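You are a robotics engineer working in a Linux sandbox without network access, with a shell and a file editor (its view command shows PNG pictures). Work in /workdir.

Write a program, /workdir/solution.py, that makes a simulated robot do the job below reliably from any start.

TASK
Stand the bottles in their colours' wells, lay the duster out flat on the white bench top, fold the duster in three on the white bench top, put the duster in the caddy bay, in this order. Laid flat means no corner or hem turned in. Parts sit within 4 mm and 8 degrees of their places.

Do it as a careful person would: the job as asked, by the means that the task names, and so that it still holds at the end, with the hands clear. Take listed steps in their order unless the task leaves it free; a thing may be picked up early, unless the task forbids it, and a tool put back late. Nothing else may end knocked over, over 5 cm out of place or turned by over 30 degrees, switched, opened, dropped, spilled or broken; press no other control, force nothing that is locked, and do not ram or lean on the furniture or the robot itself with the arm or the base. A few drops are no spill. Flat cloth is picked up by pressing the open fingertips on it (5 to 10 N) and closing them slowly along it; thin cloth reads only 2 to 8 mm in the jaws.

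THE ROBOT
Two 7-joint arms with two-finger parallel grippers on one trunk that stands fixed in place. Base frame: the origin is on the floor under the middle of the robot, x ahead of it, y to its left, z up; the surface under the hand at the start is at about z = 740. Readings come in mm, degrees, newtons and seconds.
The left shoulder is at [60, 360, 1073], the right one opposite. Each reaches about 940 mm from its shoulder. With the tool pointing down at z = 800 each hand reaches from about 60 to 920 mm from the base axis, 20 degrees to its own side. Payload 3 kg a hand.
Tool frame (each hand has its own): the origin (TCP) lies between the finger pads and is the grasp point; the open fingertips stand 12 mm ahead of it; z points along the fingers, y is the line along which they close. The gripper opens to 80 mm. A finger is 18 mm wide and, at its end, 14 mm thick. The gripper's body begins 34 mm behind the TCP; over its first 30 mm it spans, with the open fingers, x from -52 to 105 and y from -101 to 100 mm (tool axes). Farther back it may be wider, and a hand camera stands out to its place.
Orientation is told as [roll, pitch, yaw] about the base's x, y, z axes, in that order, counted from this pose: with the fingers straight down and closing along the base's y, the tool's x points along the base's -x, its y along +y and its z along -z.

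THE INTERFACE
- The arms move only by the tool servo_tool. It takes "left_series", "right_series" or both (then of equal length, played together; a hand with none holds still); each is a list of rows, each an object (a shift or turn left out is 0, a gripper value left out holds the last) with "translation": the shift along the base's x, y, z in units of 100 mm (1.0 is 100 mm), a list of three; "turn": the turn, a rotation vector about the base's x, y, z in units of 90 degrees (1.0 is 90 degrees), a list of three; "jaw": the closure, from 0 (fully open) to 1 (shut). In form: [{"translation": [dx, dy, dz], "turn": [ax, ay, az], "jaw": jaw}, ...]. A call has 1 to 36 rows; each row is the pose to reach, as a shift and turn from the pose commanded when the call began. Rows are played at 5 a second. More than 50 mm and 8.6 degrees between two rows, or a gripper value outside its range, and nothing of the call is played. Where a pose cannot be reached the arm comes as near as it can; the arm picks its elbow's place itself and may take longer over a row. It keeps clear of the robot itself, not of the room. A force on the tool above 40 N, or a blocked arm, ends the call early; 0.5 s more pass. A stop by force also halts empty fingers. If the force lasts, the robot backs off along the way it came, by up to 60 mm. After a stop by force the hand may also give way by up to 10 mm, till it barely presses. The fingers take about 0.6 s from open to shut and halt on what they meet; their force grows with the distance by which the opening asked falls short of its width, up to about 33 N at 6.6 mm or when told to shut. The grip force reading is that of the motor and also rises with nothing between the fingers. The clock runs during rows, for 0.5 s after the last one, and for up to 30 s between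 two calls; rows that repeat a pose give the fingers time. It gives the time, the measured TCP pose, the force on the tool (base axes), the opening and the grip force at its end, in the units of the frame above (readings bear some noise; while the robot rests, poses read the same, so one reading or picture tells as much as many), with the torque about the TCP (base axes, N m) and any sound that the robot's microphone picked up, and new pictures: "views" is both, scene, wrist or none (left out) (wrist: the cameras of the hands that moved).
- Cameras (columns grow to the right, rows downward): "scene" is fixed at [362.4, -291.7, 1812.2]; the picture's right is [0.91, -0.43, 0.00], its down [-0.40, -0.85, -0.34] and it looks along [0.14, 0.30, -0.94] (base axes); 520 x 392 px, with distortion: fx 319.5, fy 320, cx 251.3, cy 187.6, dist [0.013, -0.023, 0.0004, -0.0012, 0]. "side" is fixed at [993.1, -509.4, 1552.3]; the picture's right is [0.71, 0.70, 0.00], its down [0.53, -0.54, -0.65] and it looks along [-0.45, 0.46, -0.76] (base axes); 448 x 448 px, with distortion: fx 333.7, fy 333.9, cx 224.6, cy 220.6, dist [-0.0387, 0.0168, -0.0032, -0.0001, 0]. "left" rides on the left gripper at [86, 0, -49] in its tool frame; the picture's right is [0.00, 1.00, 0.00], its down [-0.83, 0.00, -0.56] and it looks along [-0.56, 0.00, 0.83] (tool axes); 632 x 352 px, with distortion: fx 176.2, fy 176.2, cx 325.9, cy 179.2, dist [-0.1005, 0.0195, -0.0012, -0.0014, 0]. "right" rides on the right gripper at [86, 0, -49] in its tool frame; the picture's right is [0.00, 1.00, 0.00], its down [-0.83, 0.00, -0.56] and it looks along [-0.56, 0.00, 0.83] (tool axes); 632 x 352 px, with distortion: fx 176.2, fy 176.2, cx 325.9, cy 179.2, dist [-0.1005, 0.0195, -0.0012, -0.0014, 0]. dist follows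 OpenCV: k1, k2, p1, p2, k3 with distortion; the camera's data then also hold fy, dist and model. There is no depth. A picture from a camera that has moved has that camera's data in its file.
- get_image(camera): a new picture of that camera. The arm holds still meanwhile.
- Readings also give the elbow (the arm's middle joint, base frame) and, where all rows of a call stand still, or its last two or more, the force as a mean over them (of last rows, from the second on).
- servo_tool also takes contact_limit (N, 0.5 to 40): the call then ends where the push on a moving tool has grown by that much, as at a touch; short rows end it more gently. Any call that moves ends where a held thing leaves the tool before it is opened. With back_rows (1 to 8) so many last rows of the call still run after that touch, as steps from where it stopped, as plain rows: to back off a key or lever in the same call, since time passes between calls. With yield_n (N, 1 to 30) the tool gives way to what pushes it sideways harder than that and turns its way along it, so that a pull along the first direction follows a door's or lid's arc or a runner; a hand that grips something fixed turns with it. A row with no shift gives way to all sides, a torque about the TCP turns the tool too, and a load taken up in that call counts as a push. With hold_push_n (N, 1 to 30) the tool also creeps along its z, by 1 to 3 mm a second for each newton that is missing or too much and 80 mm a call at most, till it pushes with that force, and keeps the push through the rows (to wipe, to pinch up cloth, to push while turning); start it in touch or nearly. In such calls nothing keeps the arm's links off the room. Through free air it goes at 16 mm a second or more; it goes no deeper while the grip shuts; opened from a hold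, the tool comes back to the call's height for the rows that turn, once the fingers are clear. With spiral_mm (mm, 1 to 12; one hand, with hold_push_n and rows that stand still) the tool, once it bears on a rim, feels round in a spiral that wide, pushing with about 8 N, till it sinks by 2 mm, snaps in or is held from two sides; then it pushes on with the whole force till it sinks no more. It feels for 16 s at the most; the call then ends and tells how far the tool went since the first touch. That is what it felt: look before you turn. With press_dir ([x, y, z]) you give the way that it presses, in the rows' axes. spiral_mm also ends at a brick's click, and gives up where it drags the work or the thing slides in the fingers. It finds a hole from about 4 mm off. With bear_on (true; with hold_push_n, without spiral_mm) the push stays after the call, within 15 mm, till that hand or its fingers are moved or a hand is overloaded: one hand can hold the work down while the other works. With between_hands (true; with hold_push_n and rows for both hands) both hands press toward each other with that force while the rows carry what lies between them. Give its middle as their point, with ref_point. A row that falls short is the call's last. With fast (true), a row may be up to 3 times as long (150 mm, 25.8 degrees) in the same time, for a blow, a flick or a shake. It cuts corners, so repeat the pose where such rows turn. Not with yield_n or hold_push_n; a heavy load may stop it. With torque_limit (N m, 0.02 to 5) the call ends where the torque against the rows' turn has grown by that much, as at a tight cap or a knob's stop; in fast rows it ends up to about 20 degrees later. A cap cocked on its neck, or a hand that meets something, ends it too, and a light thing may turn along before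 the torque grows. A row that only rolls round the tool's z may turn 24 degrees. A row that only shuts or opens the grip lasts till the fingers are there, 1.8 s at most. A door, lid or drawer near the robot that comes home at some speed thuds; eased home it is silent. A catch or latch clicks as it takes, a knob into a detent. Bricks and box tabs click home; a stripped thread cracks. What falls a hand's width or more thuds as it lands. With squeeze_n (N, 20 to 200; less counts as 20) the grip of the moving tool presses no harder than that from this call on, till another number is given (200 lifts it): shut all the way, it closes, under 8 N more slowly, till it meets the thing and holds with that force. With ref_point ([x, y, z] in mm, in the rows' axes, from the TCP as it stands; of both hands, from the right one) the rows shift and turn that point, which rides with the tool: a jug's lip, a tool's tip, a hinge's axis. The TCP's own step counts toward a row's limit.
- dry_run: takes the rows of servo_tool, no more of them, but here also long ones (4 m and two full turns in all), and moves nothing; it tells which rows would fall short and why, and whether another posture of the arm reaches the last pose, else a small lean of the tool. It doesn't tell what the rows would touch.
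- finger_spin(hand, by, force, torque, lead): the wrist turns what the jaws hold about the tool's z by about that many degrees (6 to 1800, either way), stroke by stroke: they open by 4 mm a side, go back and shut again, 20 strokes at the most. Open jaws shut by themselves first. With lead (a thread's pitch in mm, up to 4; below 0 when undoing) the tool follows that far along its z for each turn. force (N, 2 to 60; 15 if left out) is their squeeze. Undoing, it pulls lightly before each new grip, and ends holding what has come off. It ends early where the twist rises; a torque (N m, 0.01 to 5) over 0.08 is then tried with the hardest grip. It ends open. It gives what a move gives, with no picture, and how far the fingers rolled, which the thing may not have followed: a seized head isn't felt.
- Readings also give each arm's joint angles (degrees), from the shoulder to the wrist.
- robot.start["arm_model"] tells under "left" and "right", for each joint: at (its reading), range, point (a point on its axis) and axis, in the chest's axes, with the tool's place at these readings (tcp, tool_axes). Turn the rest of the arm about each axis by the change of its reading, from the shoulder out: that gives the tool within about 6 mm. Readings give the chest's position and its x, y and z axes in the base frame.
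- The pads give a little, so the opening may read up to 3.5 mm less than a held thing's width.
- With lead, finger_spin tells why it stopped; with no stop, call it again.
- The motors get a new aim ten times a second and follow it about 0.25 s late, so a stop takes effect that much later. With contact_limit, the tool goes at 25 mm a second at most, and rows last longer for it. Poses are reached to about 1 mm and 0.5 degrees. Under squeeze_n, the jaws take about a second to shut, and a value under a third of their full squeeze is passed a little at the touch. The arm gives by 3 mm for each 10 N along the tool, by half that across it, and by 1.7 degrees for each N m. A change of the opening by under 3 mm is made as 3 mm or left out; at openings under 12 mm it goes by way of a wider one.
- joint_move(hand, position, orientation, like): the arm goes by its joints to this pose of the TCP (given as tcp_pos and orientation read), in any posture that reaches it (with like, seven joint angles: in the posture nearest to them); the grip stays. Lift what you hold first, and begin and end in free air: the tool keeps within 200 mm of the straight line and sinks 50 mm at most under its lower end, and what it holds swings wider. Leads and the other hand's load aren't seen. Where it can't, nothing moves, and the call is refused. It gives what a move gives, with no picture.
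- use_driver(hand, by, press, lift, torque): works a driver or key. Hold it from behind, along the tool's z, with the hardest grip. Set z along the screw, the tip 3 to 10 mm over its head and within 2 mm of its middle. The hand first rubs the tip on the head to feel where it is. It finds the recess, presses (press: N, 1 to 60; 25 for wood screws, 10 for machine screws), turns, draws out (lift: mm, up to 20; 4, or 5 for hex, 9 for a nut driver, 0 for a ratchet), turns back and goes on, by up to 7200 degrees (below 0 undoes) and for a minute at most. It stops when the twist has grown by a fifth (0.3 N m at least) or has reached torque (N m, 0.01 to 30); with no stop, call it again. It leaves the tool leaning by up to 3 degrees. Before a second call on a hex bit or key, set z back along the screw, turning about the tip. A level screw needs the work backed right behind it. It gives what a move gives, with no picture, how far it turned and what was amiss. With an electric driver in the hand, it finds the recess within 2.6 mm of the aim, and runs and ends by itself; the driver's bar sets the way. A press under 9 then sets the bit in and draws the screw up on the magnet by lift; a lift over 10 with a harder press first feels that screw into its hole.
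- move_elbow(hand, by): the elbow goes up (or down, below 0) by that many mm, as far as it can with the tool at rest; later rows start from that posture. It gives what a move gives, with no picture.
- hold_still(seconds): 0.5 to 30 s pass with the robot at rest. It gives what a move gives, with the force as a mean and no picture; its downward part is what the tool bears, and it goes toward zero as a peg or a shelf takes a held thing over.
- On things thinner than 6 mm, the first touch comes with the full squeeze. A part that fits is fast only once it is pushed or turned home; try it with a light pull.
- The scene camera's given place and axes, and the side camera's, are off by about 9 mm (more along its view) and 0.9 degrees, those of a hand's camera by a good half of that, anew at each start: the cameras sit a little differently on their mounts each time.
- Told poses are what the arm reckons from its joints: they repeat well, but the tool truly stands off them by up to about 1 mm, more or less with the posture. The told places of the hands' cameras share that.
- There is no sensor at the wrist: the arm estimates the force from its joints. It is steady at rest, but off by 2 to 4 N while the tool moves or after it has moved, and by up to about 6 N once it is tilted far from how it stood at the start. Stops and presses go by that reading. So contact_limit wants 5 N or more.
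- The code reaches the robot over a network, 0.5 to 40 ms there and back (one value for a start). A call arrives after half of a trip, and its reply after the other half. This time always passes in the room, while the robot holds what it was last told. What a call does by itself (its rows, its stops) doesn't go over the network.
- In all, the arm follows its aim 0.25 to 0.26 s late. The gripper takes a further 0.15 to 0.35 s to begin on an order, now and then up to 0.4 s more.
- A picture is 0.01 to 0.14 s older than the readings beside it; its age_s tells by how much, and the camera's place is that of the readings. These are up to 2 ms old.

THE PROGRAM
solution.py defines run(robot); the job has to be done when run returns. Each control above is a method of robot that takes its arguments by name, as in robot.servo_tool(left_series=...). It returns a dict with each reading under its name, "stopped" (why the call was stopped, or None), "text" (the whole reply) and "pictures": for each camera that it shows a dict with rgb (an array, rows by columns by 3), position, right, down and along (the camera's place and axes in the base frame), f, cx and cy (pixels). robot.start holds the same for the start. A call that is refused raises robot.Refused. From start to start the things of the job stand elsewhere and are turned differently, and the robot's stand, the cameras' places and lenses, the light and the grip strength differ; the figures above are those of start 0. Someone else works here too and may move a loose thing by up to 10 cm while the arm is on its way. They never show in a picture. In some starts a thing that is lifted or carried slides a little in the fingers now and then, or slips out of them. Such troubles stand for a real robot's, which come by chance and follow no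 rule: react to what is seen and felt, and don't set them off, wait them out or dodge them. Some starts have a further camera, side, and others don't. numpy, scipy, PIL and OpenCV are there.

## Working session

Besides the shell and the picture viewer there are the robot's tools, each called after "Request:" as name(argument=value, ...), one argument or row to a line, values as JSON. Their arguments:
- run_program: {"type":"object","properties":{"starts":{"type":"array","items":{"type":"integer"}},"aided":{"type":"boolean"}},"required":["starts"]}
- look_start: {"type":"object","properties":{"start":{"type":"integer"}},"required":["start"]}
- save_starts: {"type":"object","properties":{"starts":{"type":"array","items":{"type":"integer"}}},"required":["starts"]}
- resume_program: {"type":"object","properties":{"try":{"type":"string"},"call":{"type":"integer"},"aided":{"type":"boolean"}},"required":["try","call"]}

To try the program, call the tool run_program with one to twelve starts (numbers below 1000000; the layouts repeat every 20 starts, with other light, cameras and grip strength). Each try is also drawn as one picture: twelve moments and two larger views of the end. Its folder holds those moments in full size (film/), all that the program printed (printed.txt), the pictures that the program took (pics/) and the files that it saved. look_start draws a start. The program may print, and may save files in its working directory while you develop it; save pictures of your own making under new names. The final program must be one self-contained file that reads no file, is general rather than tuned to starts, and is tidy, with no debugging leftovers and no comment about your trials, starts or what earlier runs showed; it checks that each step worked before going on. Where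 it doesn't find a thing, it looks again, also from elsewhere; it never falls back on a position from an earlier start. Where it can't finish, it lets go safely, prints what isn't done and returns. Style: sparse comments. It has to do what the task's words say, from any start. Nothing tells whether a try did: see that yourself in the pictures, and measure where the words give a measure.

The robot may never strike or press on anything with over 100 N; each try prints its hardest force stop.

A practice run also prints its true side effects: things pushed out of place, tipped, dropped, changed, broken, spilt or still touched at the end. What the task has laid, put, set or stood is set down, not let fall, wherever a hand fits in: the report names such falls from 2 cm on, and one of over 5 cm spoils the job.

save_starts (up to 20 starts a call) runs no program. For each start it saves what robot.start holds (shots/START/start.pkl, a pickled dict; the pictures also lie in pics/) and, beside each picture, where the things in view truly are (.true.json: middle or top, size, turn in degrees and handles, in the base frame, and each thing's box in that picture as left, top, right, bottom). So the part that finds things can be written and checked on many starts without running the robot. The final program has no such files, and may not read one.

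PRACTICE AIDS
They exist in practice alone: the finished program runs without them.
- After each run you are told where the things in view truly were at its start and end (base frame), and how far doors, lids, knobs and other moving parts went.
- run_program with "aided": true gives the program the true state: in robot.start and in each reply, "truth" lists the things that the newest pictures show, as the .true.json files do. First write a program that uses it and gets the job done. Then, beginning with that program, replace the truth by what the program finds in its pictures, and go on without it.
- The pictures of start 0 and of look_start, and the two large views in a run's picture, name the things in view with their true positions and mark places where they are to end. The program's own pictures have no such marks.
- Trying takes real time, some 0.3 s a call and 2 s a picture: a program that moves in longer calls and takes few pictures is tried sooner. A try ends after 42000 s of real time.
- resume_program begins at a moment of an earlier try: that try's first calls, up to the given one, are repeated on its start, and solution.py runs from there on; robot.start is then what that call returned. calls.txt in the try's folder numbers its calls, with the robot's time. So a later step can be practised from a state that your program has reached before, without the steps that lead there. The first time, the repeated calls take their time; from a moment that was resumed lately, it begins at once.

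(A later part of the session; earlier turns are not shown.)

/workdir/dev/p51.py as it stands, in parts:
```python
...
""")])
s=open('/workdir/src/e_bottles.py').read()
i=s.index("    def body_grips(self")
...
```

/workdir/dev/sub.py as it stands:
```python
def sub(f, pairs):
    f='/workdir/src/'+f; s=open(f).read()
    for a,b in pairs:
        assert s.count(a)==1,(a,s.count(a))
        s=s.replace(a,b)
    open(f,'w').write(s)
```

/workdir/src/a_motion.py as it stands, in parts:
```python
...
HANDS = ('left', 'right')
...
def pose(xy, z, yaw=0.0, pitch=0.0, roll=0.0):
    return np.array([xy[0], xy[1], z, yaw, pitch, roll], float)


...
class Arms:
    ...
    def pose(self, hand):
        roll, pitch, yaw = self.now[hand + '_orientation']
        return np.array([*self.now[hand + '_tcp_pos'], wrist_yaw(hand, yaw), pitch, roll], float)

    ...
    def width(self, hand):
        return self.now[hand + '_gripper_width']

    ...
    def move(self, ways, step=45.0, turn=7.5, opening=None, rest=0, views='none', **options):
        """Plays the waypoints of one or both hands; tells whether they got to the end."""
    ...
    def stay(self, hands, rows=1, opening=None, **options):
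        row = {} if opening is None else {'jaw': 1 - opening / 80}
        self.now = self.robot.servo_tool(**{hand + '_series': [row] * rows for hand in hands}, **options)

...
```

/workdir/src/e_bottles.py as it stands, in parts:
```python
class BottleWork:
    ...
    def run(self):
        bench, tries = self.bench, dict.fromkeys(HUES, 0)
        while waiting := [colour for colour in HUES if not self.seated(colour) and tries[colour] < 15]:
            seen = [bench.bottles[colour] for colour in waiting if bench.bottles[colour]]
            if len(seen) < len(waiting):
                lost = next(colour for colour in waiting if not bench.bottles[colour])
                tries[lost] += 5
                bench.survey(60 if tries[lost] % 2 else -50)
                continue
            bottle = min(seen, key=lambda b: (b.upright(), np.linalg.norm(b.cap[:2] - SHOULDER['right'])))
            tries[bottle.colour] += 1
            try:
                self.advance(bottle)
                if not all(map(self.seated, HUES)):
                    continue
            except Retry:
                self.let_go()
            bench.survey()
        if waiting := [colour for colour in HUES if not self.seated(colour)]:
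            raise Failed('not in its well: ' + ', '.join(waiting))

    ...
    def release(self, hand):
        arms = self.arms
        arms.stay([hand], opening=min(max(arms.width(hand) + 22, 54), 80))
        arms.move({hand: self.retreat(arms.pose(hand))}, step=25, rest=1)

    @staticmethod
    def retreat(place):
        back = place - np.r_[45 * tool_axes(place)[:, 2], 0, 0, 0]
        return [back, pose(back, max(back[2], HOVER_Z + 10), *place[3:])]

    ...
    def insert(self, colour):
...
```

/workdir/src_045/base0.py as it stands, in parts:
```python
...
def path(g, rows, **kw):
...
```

```bash
cd /workdir; sed -n 1242,1250p runs/048_start67/log.txt | sed 's/  */ /g' | cut -c1-200; sed -n 456,463p runs/048_start71/log.txt | sed 's/  */ /g' | cut -c1-200; sed -n 441,443p runs/048_start67/calls.txt | cut -c1-300
```

```text
 #440 t=939.6 r4 [ 360.4 -373.7 950.9][0. 0. 0.] F[ 0. 0. -3.] w=29.0 q3=-2 
 #441 t=945.5 r30 [ 360.8 -374.7 874.8][0. 0. 0.] F[ 1. -0. -1.] w=29.0 q3=-13 stopped in row 27 (right hand): the force on the tool changed by as much as was asked; the commanded pose now 
 #442 t=946.3 r1 [ 360.9 -374.7 874.3][0. 0. 0.] F[ 1. -1. -0.] w=54.0 q3=-13 stopped in row 1 (right hand): the force on the tool passed its limit at 40 N (the readings are from after the 
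 #443 t=947.6 r4 [ 360.3 -374.8 938.2][0. 0. 0.] F[ 0. -2. -2.] w=29.0 q3=-12 
 #444 t=None {'taken': ''}
 TRUE air freshener bottle [359.0, -374.0, 822.0] 0 
advance[<blue [600.2 145.6 871. ] ax[0. 0.] q=0.88>]
 #445 dry {}
 pick[right,<blue [600.2 145.6 871. ] ax[0. 0.] q=0.88>,0,0]
 #150 t=313.0 r36 [ 471.7 -242.4 801.8][62. -6. -0.] F[1. 1. 1.] w=72.0 q3=10 
 #151 t=314.3 r4 [ 471.4 -241.6 791.4][62. -7. -0.] F[ 0. 0. -0.] w=72.0 q3=10 
 #152 t=316.1 r1 [ 471.2 -241.7 791.4][62. -6. -0.] F[-0. 0. 0.] w=44.9 q3=10 
 #153 t=317.3 r25 [ 470.7 -241.3 844.9][62. -7. -0.] F[1. 0. 1.] w=24.8 q3=10 stopped in row 4 (right hand): the held thing left the tool; the commanded pose is now the measured one 
!! Retry in shift:994 call 153
let_go[]
 #154 t=319.9 r34 [ 471.9 -241.9 825.2][62. -7. -0.] F[-0. -1. 4.] w=0.0 q3=10 stopped in row 11 (right hand): the force on the tool passed its limit at 40 N (the readings are from after th 
 #155 t=321.6 r1 [ 471.7 -241.8 825.2][62. -7. -0.] F[1. 1. 1.] w=54.3 q3=10 
441 945.5 s servo_tool
442 946.3 s servo_tool
443 947.6 s servo_tool
```

```bash
cd /workdir; python - <<'E'
import sys; sys.path.insert(0,'dev')
from sub import sub
sub('e_bottles.py',[("""        arms = self.arms
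        arms.stay([hand], opening=min(max(arms.width(hand) + 22, 54), 80))
        arms.move({hand: self.retreat(arms.pose(hand))}, step=25, rest=1)
""","""        arms, opening = self.arms, min(max(self.arms.width(hand) + 22, 54), 80)
        arms.stay([hand], opening=opening)
        arms.move({hand: self.retreat(arms.pose(hand))}, step=25, opening=opening, rest=1)
"""),
("""        arms = self.arms
        for hand in HANDS:
            if 8 <""","""        arms = self.arms
        arms.stay(HANDS, 3)
        for hand in HANDS:
            if 8 <"""),
("tries[colour] < 15","tries[colour] < 20"),
])
E
./build.sh debug run_all; cat src/c_cloth.py src/f_duster.py
```

```text
1732 solution.py


def cloth_mask(views, grid, caddy, z=BENCH + 4):
    """The largest red patch on the bench or in the bay on which the views agree."""
    layers = np.array([view.sample(view.colour('red'), at_height(grid.xy, z)) for view in views])
    seen = np.isfinite(layers).any(0)
    red = seen & (np.nan_to_num(layers, nan=1).min(0) > 0.5)
    red &= (caddy.distance(grid.xy) > 200) | (caddy.local(grid.xy)[..., 1] > BAY_ROW - BAY_HALF[1])
    labels, count = ndimage.label(ndimage.binary_opening(red))
    sizes = np.bincount(labels.ravel())[1:] * grid.cell ** 2
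    if not count or sizes.max() < 3500:
        return np.zeros_like(red)
    return ndimage.binary_fill_holes(labels == 1 + sizes.argmax())


def without_notches(mask, span):
    closed = mask.astype(np.uint8)
    for angle in range(0, 180, 9):
        stroke = np.zeros((span + 1,) * 2, np.uint8)
        cv2.line(stroke, *(np.round(span / 2 * (1 + side * toward(angle))).astype(int) for side in (-1, 1)), 1)
        closed |= cv2.morphologyEx(mask.astype(np.uint8), cv2.MORPH_CLOSE, stroke | stroke[::-1, ::-1])
    return closed


class Duster:
    """The duster's outline (anticlockwise, a point every millimetre), how much like a hem it is, and its corners."""

    def __init__(self, views, near, caddy, z=BENCH + 3):
        grid = Grid(near - 330, near + 330, 1.0)
        mask = cloth_mask(views, grid, caddy, z)
        if not mask.any():
            raise Retry
        contour = max(cv2.findContours(without_notches(mask, 38), cv2.RETR_EXTERNAL, cv2.CHAIN_APPROX_NONE)[0], key=len)
        rim = ndimage.gaussian_filter1d(grid.low + contour[:, 0, ::-1], 2, axis=0, mode='wrap')
        run = np.cumsum(np.linalg.norm(rim - np.roll(rim, 1, 0), axis=1))
        self.outline = np.stack([np.interp(np.arange(run[-1]), run, axis, period=run[-1]) for axis in rim.T], 1)
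        self.polygon = self.outline.astype(np.float32)
        self.area = cv2.contourArea(self.polygon)

        middle, size, turn = cv2.minAreaRect(self.polygon)
        self.middle, (self.width, self.length) = np.array(middle), sorted(size)
        self.long_axis = toward(turn + 90 * (size[1] > size[0]))

        hue = known_mean([view.sample((view.hue + 180) % 360 + view.hidden, at_height(grid.xy, z)) for view in views])
        self.grid, self.mask = grid, mask
        self.hem_map = ramp(np.nan_to_num(hue - np.median(hue[mask])), 1.5, 3.5) * mask
        self.inward = across((np.roll(self.outline, -3, 0) - np.roll(self.outline, 3, 0)).T).T / 6
        band = self.outline + 2.5 * self.inward
        shown = np.flatnonzero(grid.read(mask, band))
        self.hem = np.interp(np.arange(len(band)), shown, grid.read(self.hem_map, band[shown]), period=len(band))

        ahead = heading((np.roll(self.outline, -20, 0) - self.outline).T)
        self.bend = bend = (ahead - np.roll(ahead, 20) + 180) % 360 - 180
        self.corners = np.flatnonzero((bend == ndimage.maximum_filter1d(bend, 51, mode='wrap')) & (bend > 35))

    def part(self, start, length):
        return (start + np.arange(0, length, np.sign(length))) % len(self.outline)

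    def depth(self, xy):
        return cv2.pointPolygonTest(self.polygon, (float(xy[0]), float(xy[1])), True)

    def corner(self, index, way=1, skip=5):
        """A corner's tip, the way along the side that leaves it anticlockwise (1) or clockwise (-1), and inward."""
        lines = []
        for sense in (way, -way):
            points = self.outline[self.part(index + skip * sense, 28 * sense)]
            lines.append((points.mean(0), unit(points[14:].mean(0) - points[:14].mean(0))))
        along = lines[0][1]
        normals = np.array([across(direction) for _, direction in lines])
        offsets = [(point - self.outline[index]) @ normal for (point, _), normal in zip(lines, normals)]
        tip = self.outline[index] + np.linalg.solve(normals.T @ normals + 0.05 * np.eye(2), offsets @ normals)
        return tip, along, way * across(along)

    def likeliest_corner(self):
        return self.outline[(ndimage.uniform_filter1d(self.hem, 50, mode='wrap') + self.bend / 150).argmax()]

    def blunt_corners(self):
        return [index for index in self.corners if self.depth(self.corner(index, skip=24)[0]) < -8]

    def hold(self, index, way, bite):
        """Where, and at which yaw, both fingertips stand on the cloth beside a corner, closing across its side."""
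        tip, along, inward = self.corner(index, way)
        places = [tip + run * along + (bite.inset + bite.opening / 2) * inward for run in range(bite.run, 50, 3)]
        on_cloth = (xy for xy in places if self.depth(xy + (bite.opening / 2 + 7) * inward) > 9)
        return next(on_cloth, places[-1]), heading(along)

    def sides(self):
        """Pairs of corners, with a score for being the two ends of one hem, the best first."""
        found = []
        for a, b in itertools.permutations(self.corners, 2):
            length, chord = (b - a) % len(self.outline), np.linalg.norm(self.outline[b] - self.outline[a])
            if 90 < chord < 1.1 * DUSTER_LENGTH and length < len(self.outline) / 2:
                ends = sum(self.hem[self.part(k + 4 * way, 30 * way)].mean() for k in (a, b) for way in (1, -1))
                misfit = max(DUSTER_WIDTH - chord, 0) / 200 + max(length - DUSTER_LENGTH, 0) / 40
                found.append((4 * self.hem[self.part(a, length)].mean() + ends - misfit, a, b))
        return sorted(found, reverse=True)

    def openness(self):
        return self.area / (DUSTER_LENGTH * DUSTER_WIDTH)

    def creases(self):
        """The stretches of the outline that are a fold rather than hem."""
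        labels, count = ndimage.label(ndimage.uniform_filter1d(self.hem, 8, mode='wrap') < 0.3)
        cut_off = [self.part(index - 20, 40) for index in self.blunt_corners()]
        stretches = (np.flatnonzero(labels == k + 1) for k in range(count))
        return [stretch for stretch in stretches if len(stretch) > 28 or np.isin(stretch, cut_off).any()]

    def turned_under(self, a, b):
        """Whether the folds away from this side mostly have their flap, with its hem, hidden underneath."""
        rays = self.outline + np.arange(7, 80)[:, None, None] * self.inward
        inner = ndimage.distance_transform_edt(self.mask) > 8
        on_top = self.grid.read(blur(self.hem_map, 1.5) * inner, rays).max(0) > 0.6
        free = self.part(b, (a - b) % len(self.outline))
        return sum(np.isin(stretch, free).sum() * np.sign(0.5 - on_top[stretch].mean()) for stretch in self.creases()) > 0

    def flap(self, direction):
        """How far the top layer reaches in this direction from its fold to its hem."""
        rays = self.outline[self.inward @ direction > 0.9] + np.arange(8, 130)[:, None, None] * direction
        ended = (self.grid.read(blur(self.hem_map, 1.5), rays) > 0.5) | ~self.grid.read(self.mask, rays)
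        return 8 + np.median(np.cumprod(~ended, 0).sum(0))


class DusterWork:
    """Lays the duster out by two corners, folds its near and far thirds in, and lays the strip in the bay."""

    # A pinch's way in a fold: run, rise, share of a longer flap's extra way, lean and slack in the hem.
    # It opens at the third point, where the flap slants steeply and its slack hem can spring open.
    FOLD = ((22, 46, 0, 0, 10), (60, 59, 0.5, 20, 14), (103, 48, 1, 42, 4), (143, 52, 1, 42, 4), (143, 78, 1, 0, 4))

    def __init__(self, arms, bench):
        self.arms, self.bench = arms, bench
        self.near = self.duster = self.span = self.depth = None

    def run(self):
        self.near = WORKSPACE.xy[self.bench.cloth].mean(0) if self.bench.cloth.any() else self.spot()
        for _ in range(5):
            self.lay_flat()
            with contextlib.suppress(Retry):
                for thirds in (3, 2, 1):
                    self.advance(thirds)
                return
        raise Failed('the duster did not stay folded')

    def advance(self, thirds):
        """Makes the next fold or stows the strip; tries again for as long as a miss leaves the duster as it was."""
        for missed in range(4):
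            try:
                if thirds == 1:
                    self.stow(missed)
                    return
                self.fold(3 - thirds, missed)
            except Retry:
                self.let_go()
            self.look()
            if self.folded_to(thirds - 1):
                return
            if self.thirds() != thirds:
                break
        raise Retry

    def thirds(self):
        """How many thirds of its depth the duster covers; None if it is no such oblong."""
        duster = self.duster
        for thirds, filled in ((1, 0.8), (2, 0.87), (3, 0.92)):
            width, length = sorted((self.span, thirds * self.depth / 3))
            if (-15 < duster.width - width < 30 and -25 < duster.length - length < 40
                    and duster.area > filled * duster.length * duster.width):
                return thirds
        return None

    def folded_to(self, thirds):
        return self.thirds() == thirds and self.duster.flap((1 if thirds == 2 else -1, 0)) > 0.22 * self.depth

    def spot(self):
        """The middle of the place where the duster is laid out, with room round it for the hands."""
        bench, xy, free = self.bench, WORKSPACE.xy, self.bench.obstacles(70)
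        rooms = [xy[..., 0] - bench.edge - 150, bench.caddy.distance(xy) - 260]
        rooms += [WORKSPACE.read(free, xy + (185, y)) for y in (-150, -50, 50, 150)]
        rooms += [np.linalg.norm(xy + (-117, y) - SHOULDER[hand], axis=-1) - 280 for hand, y in zip(HANDS, (115, -115))]
        cost = np.linalg.norm(xy - (480, 0), axis=-1) - 20 * np.minimum(np.min(rooms, 0), 25)
        return xy.reshape(-1, 2)[cost.argmin()]

    def look(self):
        arms, bench = self.arms, self.bench
        for shift in (0, 0, 60, -50, 0):
            hand, side = ('right', 1) if np.linalg.norm(self.near - SHOULDER['right']) < 700 else ('left', -1)
            arms.ready(hand)
            over = pose(self.near + (0, 55 * side), 965, 90 * side, 20)
            views = bench.look({hand: [arms.raised(hand, max(arms.pose(hand)[2], HOVER_Z)), over]}, opening=80)
            if arms.pose(hand)[2] < HOVER_Z - 10:
                arms.park(hand)
                continue
            try:
                self.duster = Duster(views, self.near, bench.caddy)
            except Retry:
                bench.survey(shift)
                self.near = WORKSPACE.xy[bench.cloth].mean(0) if bench.cloth.any() else self.near
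                continue
            off, self.near = np.linalg.norm(self.duster.middle - self.near), self.duster.middle
            if off < 35:
                return self.duster
        raise Failed('the duster was not found')

    def grips(self, a, b, bite):
        """The ways to take a side by both ends: for each hand its corner, the way along the side and its pose."""
        duster = self.duster
        for ends in sorted(itertools.permutations(((a, 1), (b, -1))), key=lambda e: duster.outline[e[1][0]] @ (0.07, 1)):
            holds = [duster.hold(index, way, bite) for index, way in ends]
            places = [pose(xy, BENCH + 14, wrist_yaw(hand, yaw)) for hand, (xy, yaw) in zip(HANDS, holds)]
            apart = (places[0] - places[1])[:2]
            if np.linalg.norm(apart) > 125 and apart[1] > -40 and all(map(self.has_room, places)):
                yield {hand: (*end, place) for hand, end, place in zip(HANDS, ends, places)}

    def has_room(self, place):
        bench = self.bench
        return place[0] > bench.edge + 25 and bench.caddy.distance(under_hand(place)).min() > 10 and bench.off_leaflet(place)

    def can_take(self, grips, onward):
        return self.arms.reaches({hand: [place + 140 * UP, place, *onward[hand]] for hand, (_, _, place) in grips.items()})

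    def take(self, grips, bite):
        ways = {hand: [place + 140 * UP, place + 70 * UP] for hand, (_, _, place) in grips.items()}
        places = {}
        for view, (hand, (index, way, place)) in zip(self.bench.look(ways, opening=bite.opening), grips.items()):
            close = Duster([view], place[:2], self.bench.caddy)
            gaps = np.linalg.norm(close.outline - self.duster.outline[index], axis=1)
            if gaps.min() > 22:
                raise Retry
            xy = next((close.hold(corner, way, bite)[0] for corner in close.corners if gaps[corner] < 8), place)
            places[hand] = pose(xy, *place[2:])
        self.pinch(places)
        return places

    def press(self, places, push):
        arms = self.arms
        if not arms.move({hand: [place + 45 * UP, place + 8 * UP] for hand, place in places.items()}, step=(30, 8)):
            raise Retry
        arms.bear_down(places, push)

    def pinch(self, places):
        self.press(places, 8)
        self.arms.stay(places, opening=0, squeeze_n=40)
        self.carry({hand: self.arms.pose(hand) + 12 * UP for hand in places}, step=6)

    def carry(self, ways, **options):
        if not self.arms.move(ways, **options) or not all(map(self.holds, ways)):
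            raise Retry

    def holds(self, hand):
        return 1.2 < self.arms.width(hand) < 25

    def release(self, hands, opening=40):
        self.arms.stay(hands, opening=opening)
        self.arms.move({hand: self.arms.pose(hand) + 60 * UP for hand in hands}, step=12)

    def let_go(self):
        """Lays down what is still held, over the bench, and takes the hands off it and apart."""
        arms = self.arms
        held = {hand: arms.pose(hand) for hand in HANDS if self.holds(hand)}
        if held:
            middle, shift = np.mean(list(held.values()), 0), np.zeros(2)
            if middle[2] > BENCH + 120:
                off = self.spot() - middle[:2]
                shift = off + (90 * np.sign(off[0]), -np.clip(off[1], -130, 130))
            arms.move({hand: [p + pose((0, shift[1]), 0), pose(p[:2] + shift, min(p[2], BENCH + 30), p[3])]
                       for hand, p in held.items()}, step=15)
        if low := [hand for hand in HANDS if hand in held or arms.pose(hand)[2] < BENCH + 120]:
            self.release(low)
        if arms.pose('left')[1] - arms.pose('right')[1] < 140:
            arms.move({hand: arms.pose(hand) + pose((0, y), 30) for hand, y in zip(HANDS, (70, -70))}, step=20)

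    def abreast(self, span, sense, *points):
        return {hand: [pose(self.spot() + (sense * x, side * span / 2), BENCH + z, -90 * side) for x, z in points]
                for hand, side in zip(HANDS, (1, -1))}

    def hoist(self, places, sense, top):
        """Ways that lift a held side and turn it crosswise with the hands at a steady distance."""
        start = np.array([places[hand] for hand in HANDS]) + 50 * UP
        side = (start[0] - start[1])[:2]
        span, askew = np.linalg.norm(side) - 3, heading(-across(side))
        goal = np.concatenate(list(self.abreast(span, sense, top).values()))
        rows = [start]
        for turned, moved in ((0.35, 0.1), (0.7, 0.4), (1, 1)):
            row = start + turned * (goal - start)
            middle = (start + moved * (goal - start)).mean(0)[:2]
            row[:, :2] = middle + np.outer((1, -1), span / 2 * toward(90 + (1 - turned) * askew))
            rows.append(row)
        return dict(zip(HANDS, np.swapaxes(rows, 0, 1)))

    def spread(self, a, b, bite, overturn):
        """Lifts the duster by the ends of one side, draws that taut and trails it down; tells whether it could."""
        arms, top = self.arms, (-180, 280)

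        def apart():
            return np.linalg.norm((arms.pose('left') - arms.pose('right'))[:3])

        for grips in self.grips(a, b, bite):
            sense = grips['left' if overturn else 'right'][1]
            if self.can_take(grips, self.hoist({hand: grip[2] for hand, grip in grips.items()}, sense, top)):
                break
        else:
            return False
        places = self.take(grips, bite)
        self.near = self.spot()
        self.carry(self.hoist(places, sense, top), step=(20, 25, 25, 25), rest=2)
        taut = not arms.move(self.abreast(DUSTER_LENGTH - 32, sense, top), step=1.5, contact_limit=5)
        self.carry(self.abreast(apart() - 5 * taut, sense, top, (65, 55), (105, 32)), step=(5, 18, 12))
        self.release(HANDS, PINCH)
        return True

    def drag(self, ends, bite):
        """Draws the duster by one of these corners toward where that would lie when laid out; tells whether it could."""
        arms, duster, spot = self.arms, self.duster, self.spot()
        for index, way in sorted(ends, key=lambda end: duster.outline[end[0]] @ (duster.middle - spot - (60, 0))):
            xy, yaw = duster.hold(index, way, bite)
            outward = unit(xy - duster.middle)
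            target = spot + np.clip(170 * outward, -115, 115)
            for hand in nearest_hands(xy):
                arms.park(OTHER[hand])
                for turn in sorted((wrist_yaw(hand, yaw), wrist_yaw(hand, yaw + 180)), key=abs):
                    place, goal = pose(xy, BENCH + 14, turn), pose(target, BENCH + 30, turn)
                    if self.has_room(place) and arms.reaches({hand: [place + 140 * UP, place, goal]}):
                        arms.move({hand: place + 140 * UP}, opening=bite.opening)
                        self.pinch({hand: place})
                        self.carry({hand: goal}, step=15)
                        self.release([hand], PINCH)
                        self.near = target - 110 * outward
                        return True
        return False

    def hang_out(self, missed):
        """Lifts the duster near a corner, also out of the bay, lets it hang and trails it down in the open."""
        arms, bench, duster, spot = self.arms, self.bench, self.duster, self.spot()
        caddy, xy = bench.caddy, duster.grid.xy
        room = np.min([ndimage.distance_transform_edt(duster.mask), xy[..., 0] - bench.edge - 25,
                       np.maximum(caddy.in_bay(xy) - 35, caddy.distance(xy) - 45),
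                       np.linalg.norm(xy - SHOULDER['right'], axis=-1) - 285], 0)
        score = 20 * np.minimum(room, 20 + 4 * missed) - np.linalg.norm(xy - duster.likeliest_corner(), axis=-1)
        xy = xy.reshape(-1, 2)[np.where(duster.mask, score, -np.inf).argmax()]
        hand = nearest_hands(xy)[0]
        place = pose(xy, bench.floor(xy) + 19, (0, 90, 45, -45)[missed] * np.sign(MIDDLE_YAW[hand]))
        if not self.has_room(place):
            place[3] = heading(-caddy.axes[1])
        arms.park(OTHER[hand])
        arms.move({hand: place + 200 * UP}, opening=40 + 10 * missed)
        self.pinch({hand: place})
        self.near = spot
        way = [pose(spot + (0, y), BENCH + z) for y, z in ((-130, 360), (-130, 310), (150, 35))]
        self.carry({hand: [place + 340 * UP, *way]}, step=20)
        self.release([hand], PINCH)

    def smooth(self):
        """Strokes each diagonal out to its length; then each hand wipes over its corner while the other holds."""
        arms = self.arms
        tips = np.array([self.duster.corner(index, skip=15)[0] for index in self.duster.corners])
        for pair in sorted((tips[::2], tips[1::2]), key=lambda pair: -np.linalg.norm(pair[0] - pair[1])):
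            ends = pair[np.argsort(-pair[:, 1])]
            lacking = np.hypot(DUSTER_LENGTH, DUSTER_WIDTH) - np.linalg.norm(ends[0] - ends[1])
            stroke = min(lacking / 2 + 3, 25)
            outward = {hand: pose(unit(a - b), 0) for hand, a, b in zip(HANDS, ends, ends[::-1])}
            places = {hand: pose(tip, BENCH + 14, wrist_yaw(hand, heading(-outward[hand]))) - 45 * outward[hand]
                      for hand, tip in zip(HANDS, ends)}
            arms.move({hand: place + 90 * UP for hand, place in places.items()}, opening=0)
            self.press(places, 4)
            if stroke > 2:
                arms.move({hand: arms.pose(hand) + stroke * outward[hand] for hand in HANDS}, step=2, hold_push_n=4)
            for hand in HANDS:
                wipe = ((0, 4), (55, 4), (55, 30), (0, 30), (0, 6), (0, 0))
                arms.move({hand: [arms.pose(hand) + run * outward[hand] + rise * UP for run, rise in wipe]},
                          step=(2, 5, 15, 30, 12, 2))
            arms.move({hand: arms.pose(hand) + 90 * UP for hand in HANDS}, step=15)

    def in_place(self):
        duster = self.duster
        return (len(duster.corners) == 4 and duster.openness() > 0.6 and np.abs(duster.long_axis).min() < 0.3
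                and np.abs(duster.middle - self.spot()).max() < 70 and duster.outline[:, 0].min() > self.bench.edge + 10
                and self.bench.caddy.distance(duster.outline).min() > 108)

    def lay_flat(self):
        smoothed = doubted = missed = plain = stuck = openness = 0
        dragged = False
        for _ in range(30):
            duster = self.look()
            stuck = stuck + 1 if abs(duster.openness() - openness) < 0.04 and (openness < 0.7 or missed) else 0
            creased, openness = sum(map(len, duster.creases())), duster.openness()
            try:
                if self.in_place() and openness > (0.93 if creased else 0.85):
                    open_enough = openness > (np.inf, 0.985, 0.97, 0.94)[smoothed]
                    flat = open_enough and creased <= 40 * doubted and (smoothed == 3 or not duster.blunt_corners())
                    if flat:
                        crosswise = abs(duster.long_axis[1]) > 0.7
                        self.span, self.depth = (DUSTER_LENGTH, DUSTER_WIDTH)[::1 if crosswise else -1]
                        if all(self.plan_fold(stage, Bite(15, 3, PINCH)) for stage in (0, 1)):
                            return
                    elif smoothed < (1 if creased else 3):
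                        smoothed += 1
                        self.smooth()
                        continue
                    doubted += open_enough and not flat
                inset = (8 if openness < 0.8 else 3) + 3 * (missed % 4)
                bite = Bite(max(15, 2 * inset), inset, PINCH + 6 * (missed % 4))
                smoothed, sides = 0, duster.sides()[missed // 2:]
                for score, a, b in sides[:6] * (stuck < 4):
                    overturn = duster.turned_under(a, b) or plain > 2 or stuck > missed
                    if (dragged or self.in_place() or score > sides[0][0] - 0.3) and self.spread(a, b, bite, overturn):
                        dragged, plain = False, 0 if overturn else plain + 1
                        break
                else:
                    dragged = not dragged and stuck < 4 and any(
                        self.drag(((a, 1), (b, -1)), bite) for _, a, b in sides[:3])
                    if not dragged:
                        self.hang_out(missed % 4)
                        openness = 0
                missed = 0
            except Retry:
                missed += 1
                self.let_go()
        raise Failed('the duster could not be laid flat')

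    def plan_fold(self, stage, bite):
        """The grips for the first or second fold, and each hand's way counted from its grip; or None."""
        duster, sense = self.duster, 1 - 2 * stage
        a, b = (duster.corners[(duster.outline[duster.corners] @ (sense, side * sense)).argmin()] for side in (-1, 1))
        along = unit(duster.outline[b] - duster.outline[a])
        extra = 0.48 * (self.depth - DUSTER_WIDTH) + 16 * stage
        for grips in self.grips(a, b, bite):
            ways = {hand: np.array([
                pose((run + share * extra) * across(along) + way * slack * along, rise + share * extra / 2, 0, 0, -way * lean)
                for run, rise, share, lean, slack in self.FOLD]) for hand, (_, way, _) in grips.items()}
            if self.can_take(grips, {hand: grips[hand][2] + way for hand, way in ways.items()}):
                return grips, ways
        return None

    def fold(self, stage, missed):
        arms, bite = self.arms, Bite(15 + 4 * missed, 3, PINCH)
        if not (plan := self.plan_fold(stage, bite)):
            raise Retry
        grips, ways = plan
        places = self.take(grips, bite)
        self.carry({hand: places[hand] + way[:3] for hand, way in ways.items()}, step=9)
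        arms.stay(HANDS, opening=50)
        arms.move({hand: places[hand] + way[3:] for hand, way in ways.items()}, step=8)
        self.near = self.near + unit(ways['left'][-1, :2]) * self.depth / 6

    def look_into_bay(self):
        arms, caddy = self.arms, self.bench.caddy
        if not arms.move({'right': arms.raised('right', 990)}):
            arms.park('right')
        views = [self.bench.look({'right': pose(caddy.place(local), 990, 0, pitch)}, opening=80)[0]
                 for local, pitch in (((-20, 110), 10), ((140, 10), 30))]
        caddy.follow(views)
        return views

    def stow(self, missed):
        arms, caddy, hand = self.arms, self.bench.caddy, 'right'
        self.look_into_bay()
        duster = self.look()
        if caddy.distance(duster.outline).min() < 35:
            raise Retry
        along = duster.long_axis * np.sign(duster.long_axis[1])
        place = pose(duster.middle - (self.span / 2 - 14 - 4 * missed) * along, BENCH + 19, heading(along) - 90)
        arms.move({hand: place + 140 * UP}, opening=50)
        self.pinch({hand: place})
        yaw, end = heading(-caddy.axes[1]), 30 - self.span / 2
        # Close to its shoulder the arm needs the wrist leaning outward.
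        lean = np.clip((np.linalg.norm(caddy.place((end, BAY_ROW)) - SHOULDER[hand]) - 303) / 3.6, -13, 0)
        way = [pose(caddy.place((x, BAY_ROW + 5)), BENCH + z, yaw, 0, roll)
               for x, z, roll in ((120, 330, 0), (120, 280, 0), (end + 28, 60, lean), (end, 32, lean))]
        self.carry({hand: [pose(duster.middle, BENCH + 330, place[3]), way[0]]}, step=20, rest=3)
        self.near = caddy.place((0, BAY_ROW))
        self.carry({hand: way[1:]}, step=12)
        self.release([hand])
        self.centre()

    def centre(self):
        """Slides the folded duster to the middle of the bay under the fingertips."""
        arms, caddy, hand, first = self.arms, self.bench.caddy, 'right', None
        for nudges in itertools.count():
            duster = self.duster = Duster(self.look_into_bay(), self.near, caddy, CADDY_FLOOR + 10)
            if self.thirds() != 1 or caddy.in_bay(duster.outline).min() < -8:
                raise Retry
            first, shift = first or duster, caddy.place((3, BAY_ROW + 1)) - duster.middle
            turn = (heading(caddy.axes[0]) - heading(duster.long_axis) + 90) % 180 - 90
            if nudges == 3 or duster.width > first.width + 5 or (np.linalg.norm(shift) < 3 and abs(turn) < 4):
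                return
            place = pose(duster.middle, CADDY_FLOOR + 21.5 - nudges / 2, heading(-caddy.axes[1]) - turn / 2, -10)
            arms.move({hand: [place + 200 * UP, place + 30 * UP]}, opening=80)
            arms.move({hand: place}, step=4, contact_limit=8)
            arms.move({hand: arms.pose(hand) + pose(shift, 0, turn)}, step=2, turn=1.5, rest=1)
            arms.move({hand: arms.pose(hand) + 60 * UP}, step=12)
```

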